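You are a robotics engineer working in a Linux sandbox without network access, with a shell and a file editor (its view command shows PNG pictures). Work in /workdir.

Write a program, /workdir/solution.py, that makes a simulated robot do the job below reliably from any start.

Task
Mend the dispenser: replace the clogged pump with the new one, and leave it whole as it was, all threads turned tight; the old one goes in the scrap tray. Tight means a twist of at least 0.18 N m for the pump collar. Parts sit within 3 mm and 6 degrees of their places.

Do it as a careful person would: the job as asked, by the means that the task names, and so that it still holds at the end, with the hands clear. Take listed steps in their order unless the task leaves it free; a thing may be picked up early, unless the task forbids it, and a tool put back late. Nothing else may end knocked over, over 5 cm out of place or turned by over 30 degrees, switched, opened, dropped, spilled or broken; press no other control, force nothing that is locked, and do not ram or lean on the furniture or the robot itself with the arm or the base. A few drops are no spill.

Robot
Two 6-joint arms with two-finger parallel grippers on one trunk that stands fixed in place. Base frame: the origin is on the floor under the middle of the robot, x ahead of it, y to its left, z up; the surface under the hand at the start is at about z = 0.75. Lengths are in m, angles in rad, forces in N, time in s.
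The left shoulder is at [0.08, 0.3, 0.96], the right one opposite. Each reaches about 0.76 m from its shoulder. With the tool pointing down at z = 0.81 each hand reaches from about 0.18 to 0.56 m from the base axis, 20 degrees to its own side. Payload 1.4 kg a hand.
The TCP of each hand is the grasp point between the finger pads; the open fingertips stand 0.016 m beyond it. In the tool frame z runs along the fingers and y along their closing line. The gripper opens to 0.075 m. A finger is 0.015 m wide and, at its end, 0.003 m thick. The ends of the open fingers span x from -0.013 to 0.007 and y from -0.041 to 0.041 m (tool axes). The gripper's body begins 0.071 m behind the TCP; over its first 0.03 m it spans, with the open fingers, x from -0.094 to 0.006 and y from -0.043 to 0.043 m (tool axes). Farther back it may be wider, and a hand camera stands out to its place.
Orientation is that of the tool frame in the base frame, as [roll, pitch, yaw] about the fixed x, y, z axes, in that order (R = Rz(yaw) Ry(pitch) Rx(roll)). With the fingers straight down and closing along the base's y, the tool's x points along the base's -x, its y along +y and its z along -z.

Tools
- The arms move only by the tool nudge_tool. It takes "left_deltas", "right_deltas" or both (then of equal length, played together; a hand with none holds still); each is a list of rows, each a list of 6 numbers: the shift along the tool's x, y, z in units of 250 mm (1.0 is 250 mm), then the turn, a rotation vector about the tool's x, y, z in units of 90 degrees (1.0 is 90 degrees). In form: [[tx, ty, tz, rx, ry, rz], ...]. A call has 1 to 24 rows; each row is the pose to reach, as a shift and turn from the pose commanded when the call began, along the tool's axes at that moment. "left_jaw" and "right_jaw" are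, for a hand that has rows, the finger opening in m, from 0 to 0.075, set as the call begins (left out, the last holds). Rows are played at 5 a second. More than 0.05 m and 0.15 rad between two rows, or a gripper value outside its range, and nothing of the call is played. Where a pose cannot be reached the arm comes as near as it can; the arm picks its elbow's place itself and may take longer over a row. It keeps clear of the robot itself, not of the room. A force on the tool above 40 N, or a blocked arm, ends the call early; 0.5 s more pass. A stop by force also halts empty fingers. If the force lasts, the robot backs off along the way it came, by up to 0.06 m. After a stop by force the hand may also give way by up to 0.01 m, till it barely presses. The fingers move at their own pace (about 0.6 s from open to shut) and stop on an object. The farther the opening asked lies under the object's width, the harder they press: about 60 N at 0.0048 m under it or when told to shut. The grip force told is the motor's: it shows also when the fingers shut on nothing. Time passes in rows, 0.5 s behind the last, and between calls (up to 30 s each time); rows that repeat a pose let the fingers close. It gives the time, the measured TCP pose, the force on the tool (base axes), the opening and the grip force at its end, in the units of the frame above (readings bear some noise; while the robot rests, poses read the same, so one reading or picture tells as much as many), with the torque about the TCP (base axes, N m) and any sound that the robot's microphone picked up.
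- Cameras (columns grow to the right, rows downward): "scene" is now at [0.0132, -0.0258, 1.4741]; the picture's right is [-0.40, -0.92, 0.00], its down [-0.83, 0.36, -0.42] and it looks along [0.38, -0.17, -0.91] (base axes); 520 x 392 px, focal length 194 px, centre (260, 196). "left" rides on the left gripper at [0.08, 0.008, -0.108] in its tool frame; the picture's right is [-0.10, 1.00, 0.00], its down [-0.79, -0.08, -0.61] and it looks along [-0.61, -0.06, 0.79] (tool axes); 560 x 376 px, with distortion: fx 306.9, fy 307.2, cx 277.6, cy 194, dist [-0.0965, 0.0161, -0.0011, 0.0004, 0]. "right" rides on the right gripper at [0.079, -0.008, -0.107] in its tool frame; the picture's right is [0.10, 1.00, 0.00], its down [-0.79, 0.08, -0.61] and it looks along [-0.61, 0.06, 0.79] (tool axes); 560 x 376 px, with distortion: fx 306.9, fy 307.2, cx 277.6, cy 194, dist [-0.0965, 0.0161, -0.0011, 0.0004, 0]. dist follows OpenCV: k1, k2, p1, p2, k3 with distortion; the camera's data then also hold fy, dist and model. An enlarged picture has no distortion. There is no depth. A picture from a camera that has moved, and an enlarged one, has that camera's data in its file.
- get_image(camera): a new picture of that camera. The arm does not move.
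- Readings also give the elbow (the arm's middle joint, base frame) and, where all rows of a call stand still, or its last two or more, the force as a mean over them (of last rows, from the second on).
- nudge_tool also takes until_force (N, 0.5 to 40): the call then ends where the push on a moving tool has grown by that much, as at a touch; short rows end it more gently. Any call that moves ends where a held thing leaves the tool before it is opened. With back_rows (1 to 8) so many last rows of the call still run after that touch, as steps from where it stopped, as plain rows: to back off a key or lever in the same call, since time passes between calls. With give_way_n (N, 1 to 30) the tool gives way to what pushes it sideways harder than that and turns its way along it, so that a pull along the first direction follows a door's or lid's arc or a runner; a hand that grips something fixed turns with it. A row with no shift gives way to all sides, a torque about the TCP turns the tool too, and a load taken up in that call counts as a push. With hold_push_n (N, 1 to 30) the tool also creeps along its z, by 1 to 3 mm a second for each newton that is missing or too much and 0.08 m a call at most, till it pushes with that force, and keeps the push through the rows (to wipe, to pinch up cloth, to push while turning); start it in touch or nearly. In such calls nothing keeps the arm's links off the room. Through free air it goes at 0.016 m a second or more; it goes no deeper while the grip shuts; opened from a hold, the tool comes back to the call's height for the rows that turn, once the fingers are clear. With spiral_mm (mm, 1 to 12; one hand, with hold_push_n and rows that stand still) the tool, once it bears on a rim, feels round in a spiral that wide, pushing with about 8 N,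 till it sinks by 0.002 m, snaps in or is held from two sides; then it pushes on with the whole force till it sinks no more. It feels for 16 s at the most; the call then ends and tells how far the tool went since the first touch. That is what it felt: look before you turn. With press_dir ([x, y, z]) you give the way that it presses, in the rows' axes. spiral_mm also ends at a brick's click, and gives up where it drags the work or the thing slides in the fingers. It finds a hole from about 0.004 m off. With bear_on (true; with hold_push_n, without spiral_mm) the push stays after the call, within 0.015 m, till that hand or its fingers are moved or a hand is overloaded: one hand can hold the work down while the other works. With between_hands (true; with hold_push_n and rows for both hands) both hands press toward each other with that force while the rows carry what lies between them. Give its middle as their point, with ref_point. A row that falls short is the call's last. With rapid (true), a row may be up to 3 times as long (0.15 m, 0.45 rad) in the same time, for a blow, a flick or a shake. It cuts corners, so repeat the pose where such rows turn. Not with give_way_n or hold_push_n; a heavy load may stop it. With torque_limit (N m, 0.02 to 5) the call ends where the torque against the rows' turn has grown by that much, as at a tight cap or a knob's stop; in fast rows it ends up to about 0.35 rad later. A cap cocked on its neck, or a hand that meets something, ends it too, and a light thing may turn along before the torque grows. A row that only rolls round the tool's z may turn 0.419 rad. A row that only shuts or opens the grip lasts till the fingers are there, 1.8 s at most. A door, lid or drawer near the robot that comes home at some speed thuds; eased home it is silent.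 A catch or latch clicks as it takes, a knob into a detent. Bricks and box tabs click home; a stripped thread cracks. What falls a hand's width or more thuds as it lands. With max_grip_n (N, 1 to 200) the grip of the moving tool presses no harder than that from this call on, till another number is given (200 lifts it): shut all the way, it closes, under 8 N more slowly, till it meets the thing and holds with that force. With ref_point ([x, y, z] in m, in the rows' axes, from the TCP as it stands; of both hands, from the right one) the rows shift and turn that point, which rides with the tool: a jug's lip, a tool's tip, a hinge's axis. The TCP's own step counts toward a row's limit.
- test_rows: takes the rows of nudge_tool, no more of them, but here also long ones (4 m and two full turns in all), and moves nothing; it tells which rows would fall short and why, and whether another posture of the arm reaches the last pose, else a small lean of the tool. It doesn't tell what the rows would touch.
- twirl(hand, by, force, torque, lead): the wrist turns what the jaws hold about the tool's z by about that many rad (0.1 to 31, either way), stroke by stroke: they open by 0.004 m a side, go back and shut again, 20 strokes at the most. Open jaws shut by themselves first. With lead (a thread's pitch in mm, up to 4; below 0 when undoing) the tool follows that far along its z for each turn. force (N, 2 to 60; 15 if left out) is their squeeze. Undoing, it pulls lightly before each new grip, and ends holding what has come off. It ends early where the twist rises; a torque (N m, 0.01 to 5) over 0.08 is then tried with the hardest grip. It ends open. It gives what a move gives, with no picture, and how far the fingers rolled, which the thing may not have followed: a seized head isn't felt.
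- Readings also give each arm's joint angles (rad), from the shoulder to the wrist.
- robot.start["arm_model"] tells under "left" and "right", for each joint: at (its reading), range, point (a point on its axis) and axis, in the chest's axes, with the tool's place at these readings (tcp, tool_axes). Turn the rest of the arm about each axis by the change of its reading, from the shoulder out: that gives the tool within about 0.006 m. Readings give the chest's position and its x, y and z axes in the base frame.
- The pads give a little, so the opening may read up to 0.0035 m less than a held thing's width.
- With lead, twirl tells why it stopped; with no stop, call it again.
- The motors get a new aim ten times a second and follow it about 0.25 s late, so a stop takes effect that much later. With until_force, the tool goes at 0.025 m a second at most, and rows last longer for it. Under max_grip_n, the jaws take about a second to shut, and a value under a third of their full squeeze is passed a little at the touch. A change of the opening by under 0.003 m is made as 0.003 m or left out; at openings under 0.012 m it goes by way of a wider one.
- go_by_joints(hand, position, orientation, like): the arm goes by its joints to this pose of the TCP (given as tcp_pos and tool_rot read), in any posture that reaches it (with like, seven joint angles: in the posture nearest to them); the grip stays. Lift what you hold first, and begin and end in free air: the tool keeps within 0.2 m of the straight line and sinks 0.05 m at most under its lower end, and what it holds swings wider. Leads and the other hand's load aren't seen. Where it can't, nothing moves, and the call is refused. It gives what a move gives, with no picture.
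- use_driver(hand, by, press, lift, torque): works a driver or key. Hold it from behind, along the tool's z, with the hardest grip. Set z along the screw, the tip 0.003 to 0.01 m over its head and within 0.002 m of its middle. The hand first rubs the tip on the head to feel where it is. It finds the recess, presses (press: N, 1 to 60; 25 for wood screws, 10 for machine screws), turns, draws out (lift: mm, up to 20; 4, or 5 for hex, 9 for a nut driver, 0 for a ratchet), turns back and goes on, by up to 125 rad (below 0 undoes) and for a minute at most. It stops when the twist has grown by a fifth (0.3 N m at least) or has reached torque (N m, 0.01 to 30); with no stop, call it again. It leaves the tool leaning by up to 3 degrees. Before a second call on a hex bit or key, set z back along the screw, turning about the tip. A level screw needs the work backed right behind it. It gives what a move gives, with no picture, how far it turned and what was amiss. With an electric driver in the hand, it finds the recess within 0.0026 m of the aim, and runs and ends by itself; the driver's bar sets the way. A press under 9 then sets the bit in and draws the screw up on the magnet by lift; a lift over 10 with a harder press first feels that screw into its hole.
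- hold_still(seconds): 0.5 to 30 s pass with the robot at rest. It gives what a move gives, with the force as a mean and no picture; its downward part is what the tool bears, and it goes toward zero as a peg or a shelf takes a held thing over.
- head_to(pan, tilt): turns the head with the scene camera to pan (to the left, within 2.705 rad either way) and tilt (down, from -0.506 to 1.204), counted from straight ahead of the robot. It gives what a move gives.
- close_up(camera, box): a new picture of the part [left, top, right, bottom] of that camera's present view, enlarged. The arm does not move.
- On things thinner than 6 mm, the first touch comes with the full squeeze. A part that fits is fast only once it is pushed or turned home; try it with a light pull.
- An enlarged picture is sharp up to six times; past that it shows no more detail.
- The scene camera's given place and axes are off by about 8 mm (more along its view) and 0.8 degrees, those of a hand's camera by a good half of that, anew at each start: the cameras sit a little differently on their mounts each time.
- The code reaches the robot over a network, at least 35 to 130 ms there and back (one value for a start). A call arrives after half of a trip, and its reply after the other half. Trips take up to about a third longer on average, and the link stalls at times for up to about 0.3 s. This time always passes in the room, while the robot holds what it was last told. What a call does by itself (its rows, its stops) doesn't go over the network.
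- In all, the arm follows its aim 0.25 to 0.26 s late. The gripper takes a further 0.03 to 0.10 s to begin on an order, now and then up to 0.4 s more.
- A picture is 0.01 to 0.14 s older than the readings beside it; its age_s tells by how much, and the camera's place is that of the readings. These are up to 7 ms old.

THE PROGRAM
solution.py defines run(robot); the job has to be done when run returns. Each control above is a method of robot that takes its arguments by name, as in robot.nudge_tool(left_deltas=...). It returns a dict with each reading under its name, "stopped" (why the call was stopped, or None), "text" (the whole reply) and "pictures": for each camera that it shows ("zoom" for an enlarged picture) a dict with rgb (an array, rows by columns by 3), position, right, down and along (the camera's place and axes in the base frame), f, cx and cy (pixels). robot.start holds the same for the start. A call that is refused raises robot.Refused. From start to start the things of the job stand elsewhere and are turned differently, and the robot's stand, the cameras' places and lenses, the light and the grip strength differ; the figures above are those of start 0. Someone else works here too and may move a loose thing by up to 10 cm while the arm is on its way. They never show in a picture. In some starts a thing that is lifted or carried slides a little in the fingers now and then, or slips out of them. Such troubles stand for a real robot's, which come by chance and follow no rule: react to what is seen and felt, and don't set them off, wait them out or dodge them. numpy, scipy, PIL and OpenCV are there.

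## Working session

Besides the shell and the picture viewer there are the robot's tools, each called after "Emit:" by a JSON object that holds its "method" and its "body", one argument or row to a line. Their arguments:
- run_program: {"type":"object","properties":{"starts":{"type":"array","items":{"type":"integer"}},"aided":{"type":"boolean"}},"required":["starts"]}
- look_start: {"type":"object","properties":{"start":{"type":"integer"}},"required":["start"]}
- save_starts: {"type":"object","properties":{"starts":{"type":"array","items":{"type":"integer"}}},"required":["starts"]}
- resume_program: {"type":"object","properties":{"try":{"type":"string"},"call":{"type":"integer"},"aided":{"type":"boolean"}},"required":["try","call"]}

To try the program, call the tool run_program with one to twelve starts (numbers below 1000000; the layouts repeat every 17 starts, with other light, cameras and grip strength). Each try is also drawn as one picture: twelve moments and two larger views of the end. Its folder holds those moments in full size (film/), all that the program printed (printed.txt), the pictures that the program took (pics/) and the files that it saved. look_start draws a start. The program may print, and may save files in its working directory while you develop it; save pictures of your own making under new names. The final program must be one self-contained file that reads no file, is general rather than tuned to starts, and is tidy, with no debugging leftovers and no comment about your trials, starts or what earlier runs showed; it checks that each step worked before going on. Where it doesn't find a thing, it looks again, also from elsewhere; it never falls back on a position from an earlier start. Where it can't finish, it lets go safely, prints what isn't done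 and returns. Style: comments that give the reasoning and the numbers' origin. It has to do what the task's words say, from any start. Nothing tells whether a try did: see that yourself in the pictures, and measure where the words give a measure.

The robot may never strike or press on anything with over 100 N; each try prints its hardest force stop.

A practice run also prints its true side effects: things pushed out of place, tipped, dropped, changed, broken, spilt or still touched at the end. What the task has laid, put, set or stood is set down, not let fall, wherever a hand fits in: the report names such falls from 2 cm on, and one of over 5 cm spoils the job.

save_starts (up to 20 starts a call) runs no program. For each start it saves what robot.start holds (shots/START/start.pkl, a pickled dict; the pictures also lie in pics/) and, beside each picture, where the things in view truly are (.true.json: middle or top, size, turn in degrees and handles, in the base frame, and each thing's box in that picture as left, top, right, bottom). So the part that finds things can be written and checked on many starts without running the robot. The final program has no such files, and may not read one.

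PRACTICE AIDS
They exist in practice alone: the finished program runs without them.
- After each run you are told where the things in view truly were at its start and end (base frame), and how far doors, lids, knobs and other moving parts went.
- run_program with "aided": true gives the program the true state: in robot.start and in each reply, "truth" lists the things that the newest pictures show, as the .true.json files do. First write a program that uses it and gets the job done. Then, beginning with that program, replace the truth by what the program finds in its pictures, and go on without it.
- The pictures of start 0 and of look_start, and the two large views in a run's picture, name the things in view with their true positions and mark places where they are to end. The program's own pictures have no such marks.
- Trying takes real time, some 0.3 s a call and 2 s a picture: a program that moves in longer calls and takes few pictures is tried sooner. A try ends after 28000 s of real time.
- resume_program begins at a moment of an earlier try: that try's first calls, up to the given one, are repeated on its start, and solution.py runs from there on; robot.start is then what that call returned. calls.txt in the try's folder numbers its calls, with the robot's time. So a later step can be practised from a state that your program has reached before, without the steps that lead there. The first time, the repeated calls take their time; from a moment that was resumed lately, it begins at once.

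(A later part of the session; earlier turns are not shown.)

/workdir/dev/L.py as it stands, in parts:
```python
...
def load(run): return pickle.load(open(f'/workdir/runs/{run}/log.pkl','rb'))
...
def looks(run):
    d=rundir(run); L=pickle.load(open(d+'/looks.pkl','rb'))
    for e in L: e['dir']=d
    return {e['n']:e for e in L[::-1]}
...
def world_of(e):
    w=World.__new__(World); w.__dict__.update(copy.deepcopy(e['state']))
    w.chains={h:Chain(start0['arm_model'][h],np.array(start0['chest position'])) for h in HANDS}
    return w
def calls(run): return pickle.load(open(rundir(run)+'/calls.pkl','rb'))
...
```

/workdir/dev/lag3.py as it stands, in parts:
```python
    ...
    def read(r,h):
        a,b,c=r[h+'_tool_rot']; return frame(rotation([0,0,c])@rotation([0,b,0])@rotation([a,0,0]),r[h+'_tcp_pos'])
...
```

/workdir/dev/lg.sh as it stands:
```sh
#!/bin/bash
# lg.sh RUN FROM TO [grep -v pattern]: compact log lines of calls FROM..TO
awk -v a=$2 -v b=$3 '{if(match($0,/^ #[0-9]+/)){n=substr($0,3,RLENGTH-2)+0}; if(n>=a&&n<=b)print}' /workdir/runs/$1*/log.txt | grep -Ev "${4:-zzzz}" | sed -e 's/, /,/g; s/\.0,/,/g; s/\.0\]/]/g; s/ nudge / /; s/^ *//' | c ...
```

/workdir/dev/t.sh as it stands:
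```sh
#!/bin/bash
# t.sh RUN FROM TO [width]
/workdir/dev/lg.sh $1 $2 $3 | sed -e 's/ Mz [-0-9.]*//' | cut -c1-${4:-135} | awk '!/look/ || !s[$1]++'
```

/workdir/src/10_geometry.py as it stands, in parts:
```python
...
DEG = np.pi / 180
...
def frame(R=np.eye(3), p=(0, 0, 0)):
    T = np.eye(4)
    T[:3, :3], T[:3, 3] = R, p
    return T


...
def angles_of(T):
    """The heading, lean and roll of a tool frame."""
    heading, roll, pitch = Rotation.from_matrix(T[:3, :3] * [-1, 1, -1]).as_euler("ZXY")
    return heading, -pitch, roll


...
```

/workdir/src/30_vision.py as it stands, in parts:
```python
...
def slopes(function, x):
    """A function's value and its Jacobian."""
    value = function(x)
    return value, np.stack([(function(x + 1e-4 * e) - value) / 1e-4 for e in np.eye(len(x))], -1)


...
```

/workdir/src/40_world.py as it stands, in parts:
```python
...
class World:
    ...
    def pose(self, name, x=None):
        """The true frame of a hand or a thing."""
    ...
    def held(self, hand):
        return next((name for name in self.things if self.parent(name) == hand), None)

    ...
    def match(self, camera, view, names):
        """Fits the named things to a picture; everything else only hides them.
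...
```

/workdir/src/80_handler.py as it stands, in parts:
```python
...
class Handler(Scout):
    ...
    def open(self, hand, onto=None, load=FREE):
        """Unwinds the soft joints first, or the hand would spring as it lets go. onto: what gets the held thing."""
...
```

```bash
cd /workdir && dev/t.sh 033_start80 30 56 150; dev/t.sh 033_start97 36 52 150
```

```text
#30 t58 r 3x[1.8,-0.1,10.9,0.3,0.2,0.2]  p [417.5,-111.8,823.4] F [-0.2,-0.8,1.2] w 75.0 g 0 
#31 look right x1.1 z2 1 bottle 0.77/64 old pump 1.00/2 collar 0.85/7 head 0.83/3 cover 1.00/9
#32 t61 r 1x[0,0,0,0,0,0] {'max_grip_n': 40,'right_jaw': 0.0} p [419.4,-111.8,825] F [-0.3,-0.3,1] w 57.7 g 34 
#33 t63 r 9x[-54.4,1,-5.3,-0.4,-6.8,-1.5]  p [419,-110.7,845.3] F [0.5,-0.4,-4.8] w 57.7 g 34 
#34 look right x1.0 z2 1 bottle 0.82/48 old pump 0.67/0 collar 0.77/6 head 0.60/1 cover 1.00/8
>> set_down right @34 t63
#35 t67 r 15x[-5,151.3,34.8,-76.4,4.6,-23.7]  p [376.7,32,843.1] F [0.9,-0.7,-4.7] w 57.7 g 34 
#36 look right x1.0 z2 1 bottle 0.75/45 old pump 0.33/0 collar 0.58/3 head 0.40/0 cover 0.92/7
#37 t69 r 1x[2.8,-2.7,2.2,-0.2,0.1,-0.9]  p [378.8,33.8,839.8] F [-2.3,-0.7,-2.9] w 57.7 g 34 
#38 t70 r 1x[-0.8,0.6,1.9,0.4,0.3,0.2]  p [377.7,36.1,836.9] F [-2.5,0.1,-4] w 57.7 g 34 
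#39 t70 r 2x[4,0.2,0.8,-0.2,0.4,-0.4]  p [376.4,36.9,836.3] F [0.2,0.3,-3.4] w 57.7 g 34 
#40 t72 r 2x[4.3,-0.5,-0.5,0.2,0.1,-0]  p [377.6,36.7,836.3] F [1.4,-0.5,-2.5] w 57.7 g 34 
#41 t72 r 2x[4.1,0.6,0.3,-0.3,0.6,0.1]  p [378.1,35.9,836] F [-2.4,-0.8,-0.6] w 57.7 g 34 
#42 t74 r 2x[3.8,0.5,1.2,-0.2,0.2,0.2]  p [377.4,36.7,836.2] F [-0.7,-0.9,-0.6] w 57.7 g 34 
#43 t74 r 2x[4.1,0.3,0.2,0,0.3,0.3]  p [378.1,36.6,835.7] F [-0.3,-0.7,-0.6] w 57.7 g 34 
#44 t75 r 2x[4.1,0.9,0.7,0.2,0.4,0.4]  p [377.3,37.9,835.5] F [-0.8,-0.7,0.2] w 57.7 g 34 
#45 t76 r 2x[4.6,0.7,-0.7,0.1,0.6,0.1]  p [378.4,36.6,835.4] F [-1.2,-1.1,0.7] w 57.7 g 34 
#46 t77 r 2x[4.1,1.2,0.8,-0.1,0.7,0.3]  p [378.6,36.2,835.1] F [-1.6,-0.3,2.3] w 57.7 g 33 
#47 t78 r 2x[3.9,1.2,1.3,-0.3,0.9,0.4]  p [377.2,37.3,834.8] F [-2.6,-1.3,2.9] w 57.7 g 34 
#48 t80 r 2x[4.3,0.3,-0.1,-0.2,0.8,0.4]  p [379.2,37,835.4] F [4.6,-1.3,4.4] w 57.7 g 34 
LOWER 10.1
>> withdraw  @48 t80
!! TROUBLE the bottle does not rest on the table [('take_off',1802),('steady',1753),('carry_to',1739),('carry_bottle',1734),('set_down',1543)]
#49 t80 l 1x[3.5,-1.4,-0.1,0.2,0.1,0.2]  p [258.5,420.1,1001.1] F [0,0.6,1.3] w 24.5 g 0 
>> park right @49 t80
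>> set_down right @49 t80
#50 t86 r 10x[-35.9,54.3,12.6,41.3,-6.7,12.1]  p [305,20,839.3] F [0,0.7,-4.8] w 57.7 g 34 
#51 look right x1.0 z2 0 bottle 0.77/46 old pump 1.00/1 collar 0.77/6 head 1.00/3 cover 0.96/10
#52 t87 r 2x[4.4,-0.5,-0.3,0.4,0.3,-0.1]  p [306.3,20,839.9] F [0.8,-0.5,-3.5] w 57.7 g 34 
#53 t88 r 2x[4.1,0.8,0.4,0.2,0.5,0.1]  p [304.3,17.8,835.2] F [0.2,-0.1,-3.8] w 57.7 g 34 
#54 t89 r 2x[3.1,-0.6,3.2,-0.3,-0.5,-0]  p [303.8,18.6,830.1] F [0.5,-1.1,-2.4] w 57.7 g 34 
#55 t90 r 2x[3.3,-1.3,2.5,-0.2,-0.4,-0.3]  p [306.9,21.5,829] F [0.3,0.6,-1.1] w 57.7 g 34 
#56 t91 r 2x[4.5,1,-1.2,-0.1,0.8,0.3]  p [306,22.2,829.1] F [1.8,1.9,-5.1] w 57.7 g 34 
#36 look right x1.0 z2 0 bottle 0.91/48 old pump 1.00/1 collar 0.53/3 head 1.00/3 cover 0.88/6
#37 t70 r 1x[2.4,-4.1,0.9,0.3,-0.1,-1.3]  p [378.7,45.9,840] F [-3.5,-2.8,-3] w 57.6 g 34 
#38 t71 r 2x[4,0.8,0.8,0,0.3,0.4]  p [379.2,45.4,838.4] F [1.1,1,-2.5] w 57.6 g 34 
#39 t72 r 2x[3.7,1,1.4,-0.2,0.3,0.6]  p [378.5,45.6,837.8] F [-1.6,-0.4,-0.8] w 57.6 g 34 
#40 t73 r 2x[3.9,0.4,1,-0.1,0.3,0.3]  p [378.8,46.2,837.5] F [-1.6,-0.9,-1.3] w 57.6 g 34 
#41 t74 r 2x[4,0.9,0.6,-0.2,0.4,-0]  p [378.9,46.6,837.1] F [-3.4,-1.6,-0.4] w 57.6 g 34 
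#42 t75 r 2x[4.2,1.2,0.4,0,0.6,0.2]  p [378.8,46.6,837] F [-4,-1.8,0.8] w 57.6 g 34 
#43 t76 r 2x[4.2,1.1,0.4,-0,0.7,0.5]  p [378.5,46.8,837.6] F [3.3,-0.5,0.5] w 57.6 g 34 
#44 t77 r 2x[4.3,1,0.2,0.1,0.7,0.7]  p [378.8,46.6,837.3] F [0.4,-0.1,1.9] w 57.6 g 33 
#45 t78 r 2x[4.2,1,0.5,-0,0.8,0.6]  p [378.8,47.1,836.5] F [-0.6,0,2.9] w 57.6 g 34 
#46 t79 r 2x[4.4,1.3,0,-0.2,0.9,0.3]  p [378.6,47.3,836.9] F [2.5,-0.8,1.6] w 57.6 g 34 
#47 t80 r 2x[4.4,1.2,-0,-0.1,0.8,0.7]  p [379.4,47,836.4] F [0.9,0.4,3] w 57.6 g 34 
#48 t81 r 2x[4.4,1.7,0.5,-0.1,0.9,0.1]  p [379.4,46.8,836.3] F [4.2,-0.9,4.2] w 57.6 g 34 
LOWER 11.5
>> withdraw  @48 t81
!! TROUBLE the bottle does not rest on the table [('take_off',1802),('steady',1753),('carry_to',1739),('carry_bottle',1734),('set_down',1543)]
#49 t82 l 1x[2.1,-0.5,-0.1,0.1,0.1,0.1]  p [260.5,421.5,1000.6] F [0.3,1.1,2.1] w 24.2 g 0 
>> park right @49 t82
>> set_down right @49 t82
#50 t87 r 11x[-20.8,28.2,-39.5,48.4,-9.7,13.1]  p [348,-11.1,840.6] F [1.9,2,-6.6] w 57.6 g 34 
#51 look right x1.0 z2 0 bottle 0.93/53 old pump 1.00/1 collar 0.72/6 head 1.00/3 cover 1.00/9
#52 t88 r 2x[4,-0.8,0.6,0.4,0.4,-0.3]  p [347.7,-10.7,838.8] F [-1.3,-2,-1.3] w 57.6 g 34 
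```

```bash
cd /workdir/dev && cat raw.py show2.py; python3 raw.py 2 0.8 033_start80:36 033_start80:37 2>&1 | tail -3; ls ../runs/033_start80/film
```

```text
# raw.py COLS SCALE RUN:n ... : raw pictures
import sys,pickle,glob,cv2,numpy as np
def pf(run,n):
    d=sorted(glob.glob(f'/workdir/runs/{run}*'))[0]
    C=pickle.load(open(d+'/calls.pkl','rb')); ns=[i+1 for i,c in enumerate(C) if c[0] in('get_image','close_up')]
    F=sorted((f for f in glob.glob(d+'/pics/*.png') if '/000_' not in f),key=lambda f:int(f.split('/')[-1].split('_')[0]))
    k=min(range(len(ns)),key=lambda i:abs(ns[i]-n-.1)); return F[k],ns[k]
ims=[];sc=float(sys.argv[2]);cols=int(sys.argv[1])
for a in sys.argv[3:]:
    run,n=a.split(':'); f,n=pf(run,int(n)); im=cv2.imread(f); im=(255*(im/255.)**.7).astype(np.uint8); im=cv2.resize(im,None,fx=sc,fy=sc,interpolation=cv2.INTER_AREA)
    cv2.putText(im,'%s:%d %s'%(run[-8:],n,f.split('_')[-1][:-4]),(3,im.shape[0]-5),0,.38,(0,255,255),1,cv2.LINE_AA); ims.append(im)
h=max(i.shape[0] for i in ims);w=max(i.shape[1] for i in ims)
W=np.zeros((h*((len(ims)+cols-1)//cols),w*cols,3),np.uint8)
for k,i in enumerate(ims): W[h*(k//cols):h*(k//cols)+i.shape[0],w*(k%cols):w*(k%cols)+i.shape[1]]=i
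cv2.imwrite('/workdir/m.png',W)
from L import *
# show2.py COLS RUN:n ... : best of all logged hypotheses at those looks
ims=[]
for a in sys.argv[2:]:
    run,n=a.split(':'); d=rundir(run); E=[dict(e,dir=d) for e in pickle.load(open(d+'/looks.pkl','rb')) if e['n']==int(n)]
    if not E: ims.append(cv2.imread(picfile(d,int(n)))[...,::-1].copy()); continue
    v=view_of(E[0]); fits=[world_of(e).match(e['camera'],v,e['names'])[0] for e in E]; fit=max(fits,key=lambda f:f.score)
    print(a,[(round(f.score),round(float(f.found),2)) for f in fits if f.score>-1e9])
    ims.append(drawfit(v,fit,'%s z2 %.0f '%(n,fit.z@fit.z)+shares(fit)))
sc=float(__import__('os').environ.get('SC',.8)); tile([cv2.resize(i,None,fx=sc,fy=sc,interpolation=cv2.INTER_AREA) for i in ims],int(sys.argv[1]))
00_0s.png
01_48s.png
02_86s.png
03_111s.png
04_160s.png
05_224s.png
06_320s.png
07_444s.png
08_613s.png
09_715s.png
10_839s.png
11_980s.png
```

```bash
cd /workdir && for d in runs/02[3-6]* runs/03*; do awk -v d=$(basename $d) '/>> carry_bottle/{c="B"} />> park/{c="P"} />> scrap_old|>> put_on/{c=""} /^LOWER/{ if(c!="") printf "%s%s ", c,$2 } END{print " ",d}' $d/log.txt; done | grep -o 'B[-0-9.]*' | tr -d B | sort -n | tr '\n' ' '; echo; for d in runs/03*; do awk '/>> carry_bottle/{c="B"} />> park/{c="P"} />> scrap_old|>> put_on/{c=""} /^LOWER/{ if(c!="") printf "%s%s ", c,$2 }' $d/log.txt; done | grep -o 'P[-0-9.]*' | tr -d P | sort -n | tr '\n' ' '; grep -h LOWER runs/030_start59/log.txt runs/030_start63/log.txt | head
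```

```text
-3.0 -2.7 -2.7 -2.5 -2.3 -2.1 -2.0 -1.9 -1.8 -1.5 -1.2 -1.2 -1.1 -0.9 -0.8 -0.7 -0.7 -0.7 -0.6 -0.5 -0.4 -0.1 -0.1 0.2 0.3 0.4 0.5 0.5 0.7 1.2 1.5 1.8 3.1 3.9 9.8 10.0 10.0 10.1 10.1 10.2 10.3 10.4 10.8 11.0 11.0 11.1 11.4 11.5 
-5.3 -4.8 -4.7 -4.1 -4.1 -3.7 -3.6 -3.0 -2.9 -2.5 -2.5 -2.5 -2.4 -2.4 -2.3 -2.1 -2.1 -2.1 -2.1 -2.1 -2.0 -1.8 -1.7 -1.4 -1.4 -1.4 -1.3 -1.3 -1.2 -1.2 -1.1 -1.0 -0.8 -0.8 -0.8 -0.7 -0.6 -0.6 -0.5 -0.5 -0.5 -0.4 -0.3 -0.3 -0.2 -0.1 -0.1 0.1 0.1 0.3 0.3 0.4 0.4 0.5 0.5 0.6 0.8 1.2 1.9 2.6 4.6 13.9 14.2 15.1 LOWER 9.8
LOWER 10.0
LOWER 10.4
LOWER 10.3
LOWER 10.0
LOWER 10.2
LOWER 15.1
LOWER 14.2
LOWER 11.1
LOWER 10.1awk: fatal: cannot open file `runs/024_start11/log.txt' for reading: No such file or directory
```

```bash
cd /workdir && dev/t.sh 033_start84 655 700 170 | head -70
```

```text
#655 look left x1.8 z2 0 cover 0.71/16
#656 t856 l 6x[-1.3,4.3,55.4,0,-0,-0] {'left_jaw': 0.066} p [285.7,335.5,868.4] F [0.4,0.5,0] w 66.2 g 0 
#657 look left x2.1 z2 1 cover 0.84/33
#658 t857 l 3x[4.5,2.5,19.8,0.1,-11.9,0.5]  p [278.7,340.8,849.4] F [1.9,-0.5,0.1] w 66.2 g 0 
#659 look left x1.7 z2 0 cover 0.85/35
#660 t858 l 1x[-1.7,-2.1,0.8,0,-0.8,0]  p [278.7,339.2,849.3] F [0.3,0.6,0.5] w 66.2 g 0 
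#661 t859 l 2x[-1.3,0.3,8.2,-0.1,0,-0.1]  p [282.5,338.4,843.1] F [0.2,0.5,1] w 66.2 g 0 
#662 t860 l 3x[1,0.1,11.4,0.1,0.3,-0.1]  p [284.2,337.4,831.4] F [-0.2,0.7,1.6] w 66.2 g 0 
#663 t862 l 2x[0.5,0.7,9.5,0.2,0.4,-0.1]  p [283.7,336.1,821.6] F [-2.9,0.3,1] w 66.2 g 0 
#664 look left x1.5 z2 1 cover 0.86/37
#665 t862 l 1x[-2.1,1,0,-0.4,-0.7,-0.2]  p [284.6,336.2,821.6] F [0.2,0.1,0.6] w 66.2 g 0 
#666 t863 l 1x[-0.8,0.8,-0.2,-0.2,-0.3,0.1]  p [286.3,336.8,821.1] F [1.1,1,0.6] w 66.2 g 0 
#667 t865 l 1x[0,0,0,0,0,0] {'max_grip_n': 30,'left_jaw': 0.0} p [286.5,337.1,821.4] F [-1.1,-0.5,0.6] w 51.3 g 26 
#668 t867 l 6x[-3,-1,-19.8,-0,0.1,-0.2]  p [285.7,337,838.9] F [0,-0.5,-0.4] w 51.3 g 26 
#669 look left x1.5 z2 0 cover 0.95/40
>> way_on cover @669 t867
#670 t871 l 17x[-158.3,-177.1,-127.4,1.4,2.2,13.7]  p [294.4,315.1,1003.4] F [1.4,-0.1,0.7] w 6.7 g 0 heard: thud | stopped in row 7 (left hand): the held thing left the 
>> withdraw  @670 t871
!! TROUBLE the left hand was stopped: stopped in row 7 (left hand): the held thing left the tool; the commanded pose is now the measured one [('put_on',2032),('bring',152
#671 t872 l 1x[0,0,0,-0,0,-0]  p [294.5,315.1,1003.4] F [-0.3,1.4,-0.1] w 0.0 g 3 
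#672 t873 l 1x[0,0,0,0,0,0] {'left_jaw': 0.066} p [294.6,314.6,1003.4] F [0,-0.3,-0.9] w 66.0 g 0 
#674 t875 l 6x[1.1,-2.9,-39.7,0.1,0.1,0.3]  p [286.5,315.5,1040.9] F [0.3,-1.2,-0.1] w 66.0 g 0 
#675 t878 l 13x[56.1,93.6,29.3,-13.4,-13.4,-43.5]  p [260.8,419.2,1000.1] F [1,0.6,0.1] w 66.0 g 0 
#676 t879 r 1x[0.4,0.2,0,-0.1,0.1,-0.1]  p [356.5,120,826.6] F [0.1,-1.1,0.7] w 58.4 g 30 
#677 t880 r 1x[0,0,0,0,0,0] {'right_jaw': 0.075} p [355.8,119.9,825.3] F [-0.1,-0.5,0.6] w 75.0 g 0 
#679 t882 r 6x[-0.7,-1.1,-39.6,-0.4,0.3,-0]  p [324.5,93.8,828.5] F [0.3,0.2,0.1] w 75.0 g 0 
#681 t884 r 8x[-54,-1.5,-10.6,-0.3,1,-0.6]  p [323,93.2,882.8] F [1,0.2,-0.7] w 75.0 g 0 
#682 t891 r 24x[-87.7,-276.4,-300.9,44.8,37,25]  p [277.3,-287.5,1044.2] F [1,1.9,1.6] w 75.0 g 0 
#683 t893 r 7x[23.1,-136.4,44.4,10.4,13.9,15]  p [261,-419.7,1000.7] F [-0.4,-0.5,0.2] w 75.0 g 0 
>> survey  @683 t893
#684 t894 l 1x[-0,0,-0,0,0,-0]  p [260.6,419.1,999.8] F [-0.2,0.3,0.9] w 66.0 g 0 
#685 t894 r 1x[-0.2,0.1,0,0,0,-0]  p [261.5,-419.3,1000.4] F [-0.7,-0.1,-1.4] w 75.0 g 0 
#686 t896 head_ l  {'pan': 0,'tilt': 1.1} p [260.5,419.1,999.8] F [0.5,-0.2,0.6] w 66.0 g 0 
#689 look scene x4.0 z2 10 scrap 0.77/114 old pump 0.47/5
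#690 look scene x4.0 z2 2 spares 0.96/66
#691 look scene x4.0 z2 7 bottle 0.60/17 collar 0.45/6 head 0.95/39 new pump 0.00/0
>> locate scene cover @691 t896
= cover est [293.3,315.8,-1000] yaw 93 tilt 0.0
#692 t904 r 24x[188.6,355.8,-167.2,-45.5,-3.3,-88.8] {'right_jaw': 0.075} p [225.6,-2.4,1049.3] F [-1.3,-2.9,-1.5] w 75.0 g 0 
#693 t905 r 3x[-21.1,18.5,10,-2.5,-0.2,-4.9] {'right_jaw': 0.075} p [215.6,24.9,1048.4] F [0.5,-1,-0.7] w 75.0 g 0 
>> locate right cover @694 t905
= cover est [293.3,315.8,-1000] yaw 93 tilt 0.0
#695 t908 r 3x[-6.4,-77.2,7.2,-6.1,0.5,-13.9] {'right_jaw': 0.075} p [293.8,17,1049.6] F [-2.1,-1.7,-1.6] w 75.0 g 0 
>> locate right cover @696 t908
#697 look right x2.8 z2 0 cover 0.12/-13
= cover est [293.3,315.8,-1000] yaw 93 tilt 0.0
#698 t912 r 8x[-42,148.6,10.8,11.8,-0.7,27.7] {'right_jaw': 0.075} p [143.7,58,1048.2] F [1.2,1.1,-0.2] w 75.0 g 0 
>> locate right cover @699 t912
= cover est [293.3,315.8,-1000] yaw 93 tilt 0.0
#700 t914 l 1x[-0.3,-0.7,0.1,0.1,0,0.3]  p [260,419.5,999.7] F [0.3,0.5,1.4] w 66.0 g 0 
```

```bash
cd /workdir/dev && cat > /tmp/b.py <<'E'
from L import *
import re
for d in sorted(glob.glob('/workdir/runs/03[03]_*')+glob.glob('/workdir/runs/026_*')):
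    txt=open(d+'/log.txt').read().split('\n'); C=pickle.load(open(d+'/calls.pkl','rb')); c=None
    for l in txt:
        if l.startswith('>> carry_bottle'): c=1
        if l.startswith(('>> take_off','>> put_on')) or l.startswith('>> park left'): c=None
        m=re.match(r' #(\d+) t\d+ nudge (.) .* p (\[.*?\])',l)
        if m: last=m
        if l.startswith('LOWER') and c:
            h={'l':'left','r':'right'}[last[2]]; r=C[int(last[1])-1][2]; R=Rotation.from_euler('xyz',r[h+'_tool_rot']).as_matrix()
            v=float(l.split()[1])
            if abs(v)>2.6 or h=='right': print(d[-11:],h,v,last[3],np.round(np.array(angles_of(frame(R)))/DEG),np.round(r[h+'_joint angles'],1),np.round(r[h+'_elbow'],2))
E
PYTHONPATH=.:$PYTHONPATH python3 /tmp/b.py; python3 -c "
import pickle;s=pickle.load(open('/workdir/shots/0/start.pkl','rb'));print(s['arm_model']['right']['range'])"
```

```text
030_start57 right 0.7 [351.2, 139.7, 825.5] [35. 80.  3.] [ 1.1  0.8  0.   2.1 -1.1  2.1  0.1] [ 0.15 -0.11  1.15]
030_start57 right -2.1 [405.5, 33.7, 822.8] [82. 60.  0.] [ 0.6  0.6  0.   2.  -0.3  0.9 -0.5] [ 0.2  -0.21  1.18]
030_start58 right 1.8 [351.3, 140.1, 828.0] [34. 80. -1.] [ 1.1  0.8  0.   2.1 -1.2  2.1  0.1] [ 0.15 -0.11  1.15]
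030_start58 right -0.7 [308.2, 156.7, 825.1] [114.  58.  -4.] [ 0.9  0.8  0.   1.6  0.1  0.7 -0.8] [ 0.19 -0.14  1.15]
030_start59 right 9.8 [337.7, 76.8, 836.3] [35. 70.  0.] [ 1.1  0.5  0.   2.4 -0.9  2.   0.2] [ 0.14 -0.16  1.19]
030_start59 right 10.0 [340.1, 80.1, 836.2] [35. 70.  1.] [ 1.1  0.6  0.   2.4 -0.9  2.   0.2] [ 0.14 -0.16  1.19]
030_start59 right 10.4 [341.9, 83.5, 836.6] [35. 70.  0.] [ 1.1  0.6  0.   2.3 -0.9  2.   0.2] [ 0.14 -0.16  1.18]
030_start59 right 10.3 [344.0, 86.6, 836.5] [35. 70.  1.] [ 1.1  0.6  0.   2.3 -0.9  2.   0.2] [ 0.14 -0.16  1.18]
030_start59 right 10.0 [344.5, 89.7, 836.3] [36. 70.  0.] [ 1.1  0.6  0.   2.3 -0.9  2.   0.2] [ 0.14 -0.16  1.18]
030_start59 right 10.2 [344.5, 93.9, 836.5] [36. 70.  0.] [ 1.1  0.6  0.   2.3 -0.9  2.   0.2] [ 0.14 -0.16  1.18]
030_start59 right 15.1 [295.0, 230.6, 841.4] [87. 69. -0.] [ 1.1  0.8  0.   1.8 -0.6  1.1 -0.2] [ 0.16 -0.12  1.15]
030_start59 right 14.2 [295.6, 232.8, 840.6] [87. 70. -0.] [ 1.1  0.8  0.   1.8 -0.6  1.1 -0.2] [ 0.16 -0.12  1.14]
030_start63 right 11.1 [370.3, 55.2, 836.1] [116.  69.   7.] [ 0.6  0.8  0.   1.5  0.6  0.4 -1.3] [ 0.24 -0.19  1.14]
030_start63 right 10.1 [370.8, 59.6, 835.6] [116.  68.   7.] [ 0.6  0.8  0.   1.5  0.6  0.4 -1.3] [ 0.24 -0.18  1.14]
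030_start63 right 11.4 [371.5, 63.2, 837.0] [116.  68.   7.] [ 0.6  0.8  0.   1.5  0.6  0.4 -1.3] [ 0.24 -0.18  1.14]
030_start63 right 10.8 [372.8, 66.4, 836.6] [117.  68.   7.] [ 0.6  0.9  0.   1.5  0.6  0.4 -1.3] [ 0.24 -0.18  1.13]
030_start63 right 11.0 [373.1, 69.5, 836.9] [116.  67.   7.] [ 0.6  0.9  0.   1.5  0.6  0.4 -1.2] [ 0.24 -0.18  1.13]
030_start63 right 11.0 [374.5, 71.7, 836.9] [117.  67.   7.] [ 0.6  0.9  0.   1.5  0.6  0.4 -1.2] [ 0.24 -0.18  1.13]
030_start63 right 4.6 [273.7, 141.5, 830.6] [63. 63.  4.] [ 1.1  0.6  0.   2.3 -0.8  1.6  0.1] [ 0.14 -0.15  1.18]
030_start64 right 3.1 [351.3, 139.8, 828.8] [35. 77. -1.] [ 1.1  0.8  0.   2.1 -1.1  2.1  0.1] [ 0.15 -0.11  1.14]
030_start66 right -2.7 [342.0, 134.7, 822.8] [34. 62.  3.] [ 1.1  0.6  0.   2.1 -0.5  2.   0.3] [ 0.14 -0.16  1.18]
030_start67 right 1.2 [351.5, 138.6, 827.1] [35. 82.  0.] [ 1.1  0.8  0.   2.1 -1.2  2.1  0.1] [ 0.15 -0.11  1.15]
030_start67 right 0.3 [348.4, 156.7, 824.9] [18. 80.  1.] [ 1.3  0.8  0.   1.9 -0.9  2.5  0.3] [ 0.13 -0.09  1.14]
030_start68 left -2.7 [351.6, 103.1, 823.5] [-62.  58.  -2.] [ 0.4  0.2  0.   2.7 -0.6  1.  -0.4] [0.13 0.27 1.22]
033_start75 right 3.9 [352.7, 148.8, 829.9] [35. 60. -1.] [ 1.1  0.7  0.   1.9 -0.4  2.   0.2] [ 0.14 -0.14  1.17]
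033_start75 right -1.2 [309.8, 150.7, 824.3] [115.  57.  -3.] [ 0.9  0.8  0.   1.6  0.1  0.7 -0.9] [ 0.19 -0.14  1.15]
033_start80 right 10.1 [379.2, 37.0, 835.4] [116.  70.   7.] [ 0.5  0.9  0.   1.5  0.8  0.4 -1.4] [ 0.25 -0.19  1.13]
033_start80 right 1.9 [306.4, 21.7, 827.0] [72. 65.  5.] [ 0.7  0.5  0.   2.6 -1.   1.1 -0.2] [ 0.16 -0.2   1.19]
033_start80 right 0.5 [382.2, 58.9, 824.0] [33. 54.  2.] [ 0.9  0.5  0.   2.2 -0.5  1.8  0.2] [ 0.16 -0.18  1.19]
033_start80 right -1.9 [416.3, -113.7, 823.7] [34. 55.  4.] [ 0.4  0.4  0.   2.6 -0.7  1.3 -0.1] [ 0.17 -0.26  1.21]
033_start83 right -2.0 [350.9, 147.8, 822.5] [35. 60.  3.] [ 1.1  0.6  0.   1.9 -0.4  2.   0.3] [ 0.14 -0.14  1.17]
033_start83 right -0.1 [383.0, 168.5, 825.8] [59. 62.  1.] [ 1.   0.7  0.   1.8 -0.5  1.5 -0. ] [ 0.17 -0.14  1.16]
033_start85 left -3.0 [364.3, 72.9, 823.8] [-61.  68.  -2.] [ 0.4  0.4  0.   2.7 -1.   0.9 -0.3] [0.17 0.25 1.2 ]
033_start97 right 11.5 [379.4, 46.8, 836.3] [116.  69.   8.] [ 0.5  0.9  0.   1.5  0.7  0.4 -1.4] [ 0.25 -0.19  1.13]
033_start97 right 2.6 [350.7, -9.8, 827.5] [65. 65.  6.] [ 0.6  0.5  0.   2.6 -1.   1.1 -0.1] [ 0.18 -0.22  1.19]
033_start97 right 1.5 [383.0, 58.1, 827.0] [33. 54.  3.] [ 0.9  0.5  0.   2.2 -0.5  1.8  0.2] [ 0.16 -0.18  1.19]
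033_start97 right -2.3 [418.0, -113.9, 823.0] [34. 55.  5.] [ 0.4  0.4  0.   2.5 -0.7  1.3 -0.1] [ 0.17 -0.26  1.21]
[[-2.58309, 3.01942], [-1.53589, 2.05949], [0.0, 0.0], [0.03491, 3.05433], [-1.53589, 1.53589], [0.03491, 3.10669], [-2.05949, 2.05949]]
```

```bash
cd /workdir && cp solution.py /tmp/sol_dev.py && cat > solution.py <<'E'
def run(robot):
    robot.head_to(pan=0,tilt=1.1)
    r=robot.close_up(camera='scene',box=[170,110,370,260])
    r=robot.get_image(camera='scene')
    for t in r['truth']:
        if 'dispenser' in t['name'] or 'spares' in t['name']: print(t)
E
grep -n '^4[789]' runs/033_start80/calls.txt | cut -c1-100
```

```text
47:47 78.4 s nudge_tool
48:48 79.6 s nudge_tool
49:49 80.3 s nudge_tool
470:470 613.7 s nudge_tool
471:471 613.8 s close_up
472:472 614.1 s close_up
473:473 615.2 s nudge_tool
474:474 616.0 s nudge_tool
475:475 616.7 s nudge_tool
476:476 616.8 s close_up
477:477 617.1 s close_up
478:478 618.2 s nudge_tool
479:479 619.0 s nudge_tool
480:480 619.7 s nudge_tool
481:481 620.5 s nudge_tool
482:482 622.5 s nudge_tool
483:483 622.6 s close_up
484:484 622.9 s get_image
485:485 624.0 s nudge_tool
486:486 624.1 s close_up
487:487 624.4 s get_image
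488:488 625.5 s nudge_tool
489:489 626.2 s nudge_tool
490:490 627.0 s nudge_tool
491:491 628.0 s nudge_tool
492:492 629.0 s nudge_tool
493:493 629.9 s nudge_tool
494:494 630.9 s nudge_tool
495:495 631.9 s nudge_tool
496:496 632.9 s nudge_tool
497:497 633.0 s close_up
498:498 634.4 s nudge_tool
499:499 635.4 s nudge_tool
```

Emit:
{"method": "resume_program", "body": {
  "try": "033_start80",
  "call": 48,
  "aided": true
}}

```text
start 80: the program ran to its end; ended at 81 s after 3 calls; force stops 0; side effects: disp bottle is still touched; picture: runs/034_start80/film.png
truly, at the start (base frame, m): hand wash dispenser middle [0.417, -0.098, 0.81], turned -54.0 degrees; new pump middle [0.393, 0.188, 0.826], turned -77.0 degrees; pump head middle [0.413, -0.101, 0.904], turned -54.0 degrees; pump collar middle [0.417, -0.098, 0.867], turned -54.0 degrees; dust cover middle [0.417, -0.098, 0.884], turned -54.0 degrees; clogged pump middle [0.417, -0.098, 0.839], turned -54.0 degrees; disp scrap top [0.377, -0.457, 0.754], turned -99.0 degrees; green spares tray middle [0.393, 0.188, 0.793], turned -77.0 degrees; scrap tray middle [0.377, -0.457, 0.759], turned -99.0 degrees; crumpled wet wipe middle [0.594, -0.326, 0.762], its own corners [[0.528, -0.287, 0.778], [0.56, -0.363, 0.753], [0.63, -0.38, 0.77], [0.619, -0.283, 0.753]], 54% lying open; fresh wet wipe middle [0.64, -0.441, 0.76], its own corners [[0.564, -0.422, 0.76], [0.565, -0.46, 0.76], [0.715, -0.46, 0.76], [0.714, -0.422, 0.76]], 65% lying open; pack of wet wipes middle [0.64, -0.442, 0.759]; plastic basket middle [0.673, -0.393, 0.788], turned -90.0 degrees; folded wet wipe middle [0.708, -0.32, 0.755], its own corners [[0.675, -0.282, 0.753], [0.674, -0.282, 0.753], [0.675, -0.283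, 0.754], [0.676, -0.282, 0.754]], 27% lying open; leaflet middle [0.646, 0.023, 0.883], turned -90.0 degrees
truly, at the end (base frame, m): hand wash dispenser middle [0.355, 0.058, 0.812], turned 28.0 degrees; new pump middle [0.393, 0.188, 0.826], turned -77.0 degrees; pump head middle [0.354, 0.056, 0.905], turned 28.0 degrees; pump collar middle [0.354, 0.059, 0.868], turned 28.0 degrees; dust cover middle [0.353, 0.059, 0.885], turned 28.0 degrees; clogged pump middle [0.354, 0.059, 0.84], turned 28.0 degrees; green spares tray middle [0.393, 0.188, 0.793], turned -77.0 degrees; leaflet middle [0.646, 0.023, 0.883], turned -90.0 degrees
{'name': 'hand wash dispenser', 'centre': [0.355, 0.058, 0.812], 'size': [0.058, 0.058, 0.121], 'yaw': 28.0, 'tilt': 2, 'foot_top_z': [0.75, 0.873]}
{'name': 'green spares tray', 'centre': [0.393, 0.188, 0.793], 'size': [0.11, 0.11, 0.086], 'yaw': -77.0, 'tilt': 0, 'foot_top_z': [0.75, 0.836]}
```

```bash
cd /workdir/dev && cat > /tmp/b.py <<'E'
from L import *
import re
out=[]
for d in sorted(glob.glob('/workdir/runs/03[03]_*')):
    txt=open(d+'/log.txt').read().split('\n'); c=None; Lk=None
    for l in txt:
        m=re.match(r'>> set_down (\w+) @(\d+)',l)
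        if m: c=m
        m=re.match(r' #(\d+) look',l)
        if m: n=int(m[1])
        if l.startswith('LOWER') and c:
            Lk=Lk or looks(d.split('/')[-1]); w=world_of(Lk[n]); name=w.held(c[1]); c=None
            if not name: continue
            _,J=slopes(lambda x:w.pose(name,x)[:3,3],w.x); s=np.sqrt(np.diag(J@w.P@J.T))*1e3
            out.append((name,float(l.split()[1]),round(s[2],1)))
for n in('bottle','cover','head','collar'): print(n,' '.join('%.0f/%.1f'%o[1:] for o in sorted(out,key=lambda o:o[2]) if o[0]==n))
E
PYTHONPATH=.:$PYTHONPATH python3 /tmp/b.py
```

```text
bottle 3/1.6 -2/1.6 0/1.7 -2/1.7 -0/1.7 -1/1.7 -2/1.7 -1/1.8 -1/1.8 -2/1.8 -0/1.8 -2/1.9 -1/1.9 -0/1.9 0/1.9 0/1.9 -1/1.9 -1/2.0 1/2.1 -3/2.2 2/2.3 1/2.4 3/2.4 2/2.4 -3/2.5 -2/2.5 0/2.6 -0/2.6 0/2.6 -1/3.0 2/3.2 -2/3.4 5/3.5 4/3.5 -3/3.6 -1/4.1 -1/4.2 10/4.9 10/5.0 10/5.1 10/5.2 10/5.2 10/5.2 11/6.0 10/6.1 10/6.2 11/6.3 11/6.3 12/6.3 11/6.4 11/6.5 15/7.5
cover -1/1.3 -4/1.9 0/1.9 -1/1.9 -2/1.9 -2/1.9 -4/1.9 -2/2.0 -4/2.0 -2/2.1 -2/2.1 -2/2.2 -1/2.2 -3/2.2 -1/2.3 -2/2.3 -2/2.3 -4/2.5 -5/2.6
head 0/1.7 -2/1.8 0/1.8 -0/1.8 0/1.8 -2/1.9 -5/1.9 -5/1.9 -2/2.0 -1/2.0 -0/2.0 -2/2.0 -1/2.0 -2/2.0 0/2.0 -1/2.0 -0/2.0 -1/2.1 -0/2.1
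collar -1/1.7 -1/1.8 -2/1.8 -1/1.9 1/1.9 -0/1.9 -0/1.9 -1/2.0 -0/2.0 1/2.0 -1/2.0 -1/2.0 0/2.0 -3/2.0 -0/2.0 1/2.0 0/2.1 -1/2.1 -0/2.1
```

```bash
cd /workdir && for f in $(grep -l -E 'held thing left|slipped out' runs/*/log.txt); do echo == $f; grep -m1 -B7 -E 'held thing left|slipped out' $f | grep -v look | sed -e 's/, /,/g; s/ Mz [-0-9.]*//' | cut -c1-170; done; ls -d runs/*_start* | wc -l
```

```text
== runs/017_start6/log.txt
   h 58 lag 2.26
 #521 t665 nudge l 2x[-1.0,-0.6,-0.0,0.1,-0.3,15.0]  p [374.0,143.5,879.3] F [1.6,-1.7,3.0] w 36.9 g 11 
   h 43 lag 2.25
 #522 t666 nudge l 2x[-1.2,0.1,0.0,0.1,-0.4,15.0]  p [377.4,144.8,879.1] F [-1.8,3.6,2.6] w 36.5 g 10 
   h 28 lag 1.56
 #523 t668 nudge l 2x[-1.4,1.2,0.0,-0.3,-0.5,15.0]  p [385.3,145.3,878.3] F [2.7,-1.1,2.7] w 30.4 g 8 
   h 13 lag 1.18
 #524 t669 nudge l 2x[-2.0,3.3,-0.0,-0.8,-0.5,15.0]  p [395.0,140.4,877.4] F [0.0,0.2,0.0] w 12.2 g 0 stopped in row 2 (left hand): the held thing left the tool; the comm
== runs/026_start11/log.txt
 #584 t802 nudge l 3x[-0.6,3.9,0.6,4.4,-0.0,19.5]  p [369.6,147.6,925.6] F [-0.4,-0.2,3.5] w 21.3 g 21 
 #585 t803 nudge l 3x[2.9,-3.5,-1.0,-4.4,0.0,-19.5]  p [367.8,146.7,925.7] F [2.9,-0.7,4.4] w 21.3 g 21 
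 #586 t804 nudge l 3x[-5.3,-1.6,1.2,4.4,-0.0,19.5]  p [368.8,145.8,925.2] F [-2.1,1.7,3.7] w 21.3 g 21 
>> withdraw  @586 t804
!! TROUBLE the head does not go on [('put_on',1979)]
 #587 t806 nudge l 7x[-7.9,4.3,-28.3,-1.6,-1.6,-0.2]  p [367.6,147.2,940.5] F [0.8,-0.4,-0.8] w 21.3 g 21 
 #589 t811 nudge l 16x[281.8,35.7,-127.9,-32.3,-8.5,-88.5]  p [259.4,417.4,998.2] F [0.0,-0.3,-0.1] w 0.0 g 34 heard: thud | stopped in row 15 (left hand): the held thing
== runs/026_start14/log.txt
 #29 t53 nudge l 1x[1.5,0.3,-0.0,0.2,0.0,0.0]  p [429.4,212.0,826.7] F [0.4,-0.5,0.1] w 74.9 g 0 
 #30 t54 nudge l 1x[1.2,0.3,-0.6,0.1,0.1,-0.0]  p [430.3,212.5,826.6] F [-0.2,-0.5,0.0] w 74.9 g 0 
 #31 t54 nudge l 1x[1.4,-0.5,-1.2,0.3,0.4,-0.0]  p [428.7,213.4,825.3] F [0.6,-0.3,0.3] w 74.9 g 0 
 #32 t57 nudge l 1x[0.0,0.0,0.0,0.0,0.0,0.0] {'max_grip_n': 40,'left_jaw': 0.0} p [427.3,213.6,823.7] F [-0.2,-0.3,0.4] w 56.9 g 34 
 #33 t59 nudge l 9x[-52.0,4.8,-8.8,-0.7,-6.2,1.4]  p [426.6,213.6,843.3] F [0.4,-0.1,-4.5] w 56.9 g 34 
>> set_down left @34 t59
 #35 t61 nudge l 9x[39.5,-68.5,-54.6,27.9,1.2,16.5]  p [402.2,194.2,860.6] F [1.7,-0.1,-0.5] w 49.9 g 34 stopped in row 4 (left hand): the held thing left the tool; the c
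== runs/033_start84/log.txt
 #665 t862 nudge l 1x[-2.1,1.0,0.0,-0.4,-0.7,-0.2]  p [284.6,336.2,821.6] F [0.2,0.1,0.6] w 66.2 g 0 
 #666 t863 nudge l 1x[-0.8,0.8,-0.2,-0.2,-0.3,0.1]  p [286.3,336.8,821.1] F [1.1,1.0,0.6] w 66.2 g 0 
 #667 t865 nudge l 1x[0.0,0.0,0.0,0.0,0.0,0.0] {'max_grip_n': 30,'left_jaw': 0.0} p [286.5,337.1,821.4] F [-1.1,-0.5,0.6] w 51.3 g 26 
 #668 t867 nudge l 6x[-3.0,-1.0,-19.8,-0.0,0.1,-0.2]  p [285.7,337.0,838.9] F [0.0,-0.5,-0.4] w 51.3 g 26 
>> way_on cover @669 t867
 #670 t871 nudge l 17x[-158.3,-177.1,-127.4,1.4,2.2,13.7]  p [294.4,315.1,1003.4] F [1.4,-0.1,0.7] w 6.7 g 0 heard: thud | stopped in row 7 (left hand): the held thing le
96
```

```bash
cd /workdir/dev && python3 raw.py 2 0.9 033_start84:687 033_start84:688 033_start84:694 033_start84:699; cp ../m.png ../m2.png; python3 -c "
import cv2
im=cv2.imread('/workdir/runs/033_start84/film.png');print(im.shape)"
```

```text
(1000, 1280, 3)
```

View /workdir/m.png

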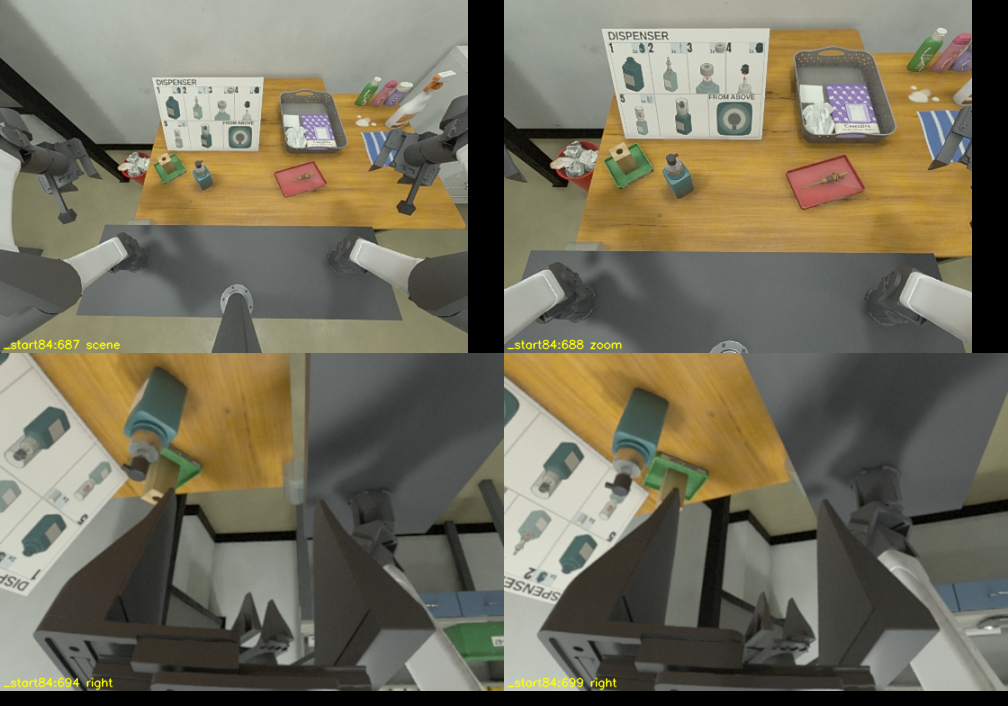

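View /workdir/runs/033_start84/film.png

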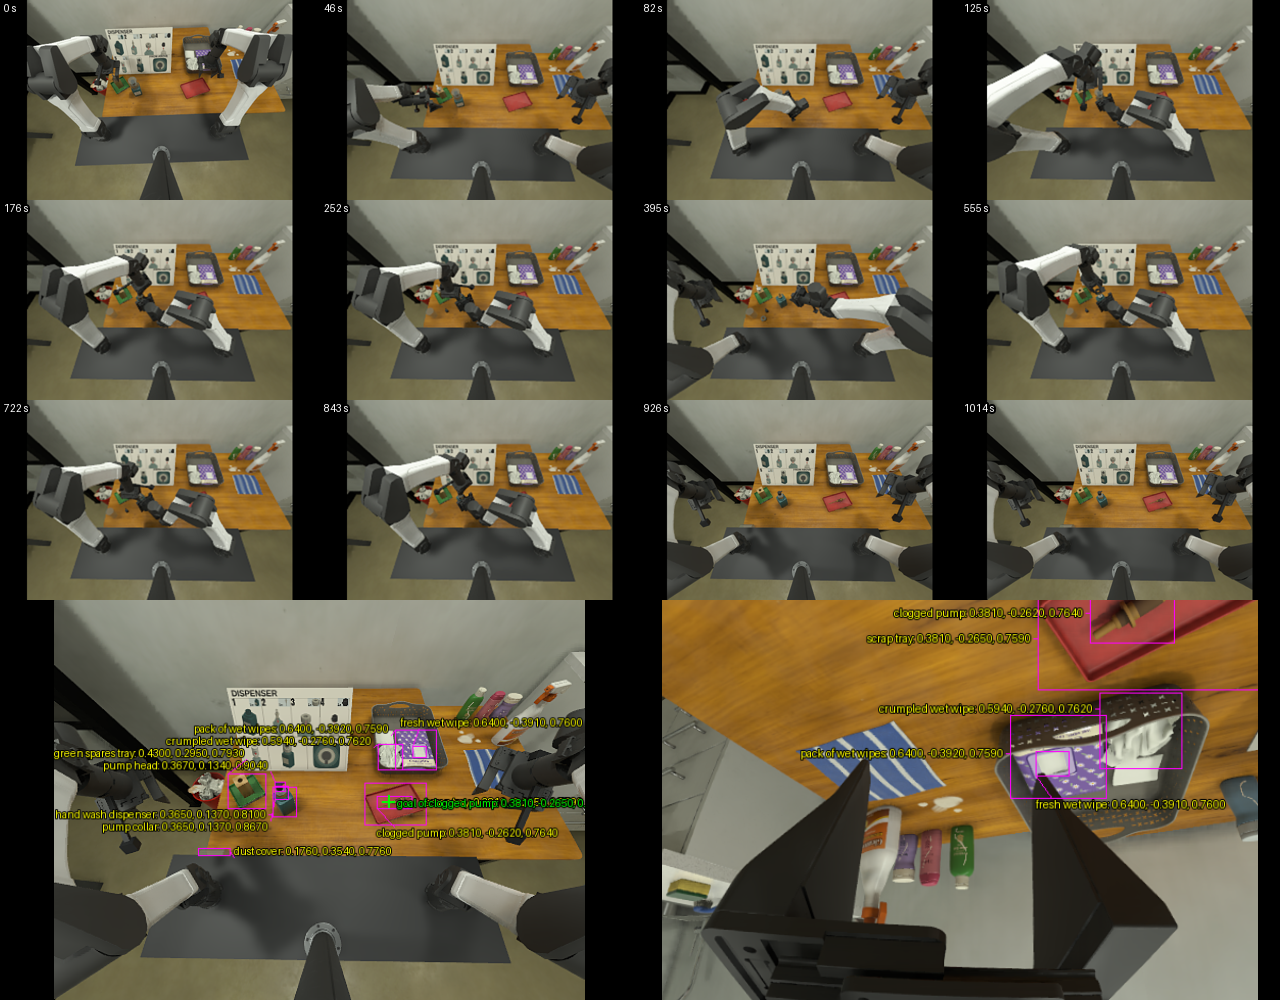

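```bash
cd /workdir && grep -n -B32 'TROUBLE the old pump' runs/033_start76/log.txt | grep -E 'look|LOWER|TROUB' | cut -c1-110 | awk '{k=$2; c[k]++; if(c[k]<4) print}'; grep -E '^    = (old pump|collar|head|cover)' runs/033_start76/log.txt runs/033_start75/log.txt | cut -c6-110; grep -A1 '>> withdraw' runs/033_start76/log.txt | grep withdraw
```

```text
427- #315 look right x1.6 z2 1 scrap 0.95/72 old pump 0.00/0
428- #315 look right x1.6 z2 1 scrap 0.95/72 old pump 0.00/0
429- #315 look right x1.6 z2 1 scrap 0.95/72 old pump 0.00/0
459:!! TROUBLE the old pump is not to be seen in the scrap tray [('scrap_old_pump', 1890)]
033_start76/log.txt:    = cover est [352.6, 70.1, 927.3] yaw 35 tilt 0.2
033_start76/log.txt:    = head est [352.8, 68.0, 893.1] yaw -53 tilt 0.0
033_start76/log.txt:    = head est [352.6, 68.5, 921.3] yaw -54 tilt 0.6
033_start76/log.txt:    = collar est [355.6, 60.2, 913.6] yaw 36 tilt 1.4
033_start76/log.txt:    = old pump est [310.2, -294.3, 755.4] yaw -74 tilt 83.5
033_start76/log.txt:    = collar est [213.0, 212.5, 750.0] yaw 41 tilt 0.0
033_start76/log.txt:    = collar est [249.5, 304.1, 750.0] yaw 133 tilt 0.0
033_start76/log.txt:    = collar est [350.8, 63.9, 856.9] yaw 35 tilt 0.0
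033_start76/log.txt:    = head est [291.8, 241.2, 750.4] yaw -107 tilt 0.0
033_start76/log.txt:    = head est [352.2, 63.2, 892.9] yaw -70 tilt 0.3
033_start76/log.txt:    = head est [352.5, 62.9, 893.1] yaw -59 tilt 0.2
033_start76/log.txt:    = head est [352.2, 63.0, 893.7] yaw -56 tilt 0.2
033_start76/log.txt:    = head est [352.2, 62.9, 892.9] yaw -56 tilt 0.0
033_start76/log.txt:    = cover est [352.3, 63.4, 844.9] yaw 36 tilt 0.1
033_start75/log.txt:    = cover est [370.1, 163.0, 924.9] yaw -54 tilt 0.3
033_start75/log.txt:    = head est [371.0, 160.0, 893.1] yaw -148 tilt 0.0
033_start75/log.txt:    = head est [370.4, 160.4, 921.1] yaw -148 tilt 0.7
033_start75/log.txt:    = collar est [375.0, 152.4, 916.7] yaw -53 tilt 1.2
033_start75/log.txt:    = collar est [371.8, 158.7, 857.0] yaw -55 tilt 0.0
033_start75/log.txt:    = head est [386.3, 263.1, -1000.0] yaw -97 tilt 0.0
033_start75/log.txt:    = head est [438.9, 202.4, 750.4] yaw -97 tilt 0.0
033_start75/log.txt:    = head est [436.0, 203.8, 750.4] yaw -98 tilt 0.0
033_start75/log.txt:    = head est [370.5, 159.5, 893.0] yaw -143 tilt 0.0
033_start75/log.txt:    = head est [370.5, 159.6, 893.0] yaw -144 tilt 0.0
033_start75/log.txt:    = cover est [370.4, 158.2, 845.0] yaw -54 tilt 0.0
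>> withdraw  @315 t442
>> withdraw  @413 t551
```

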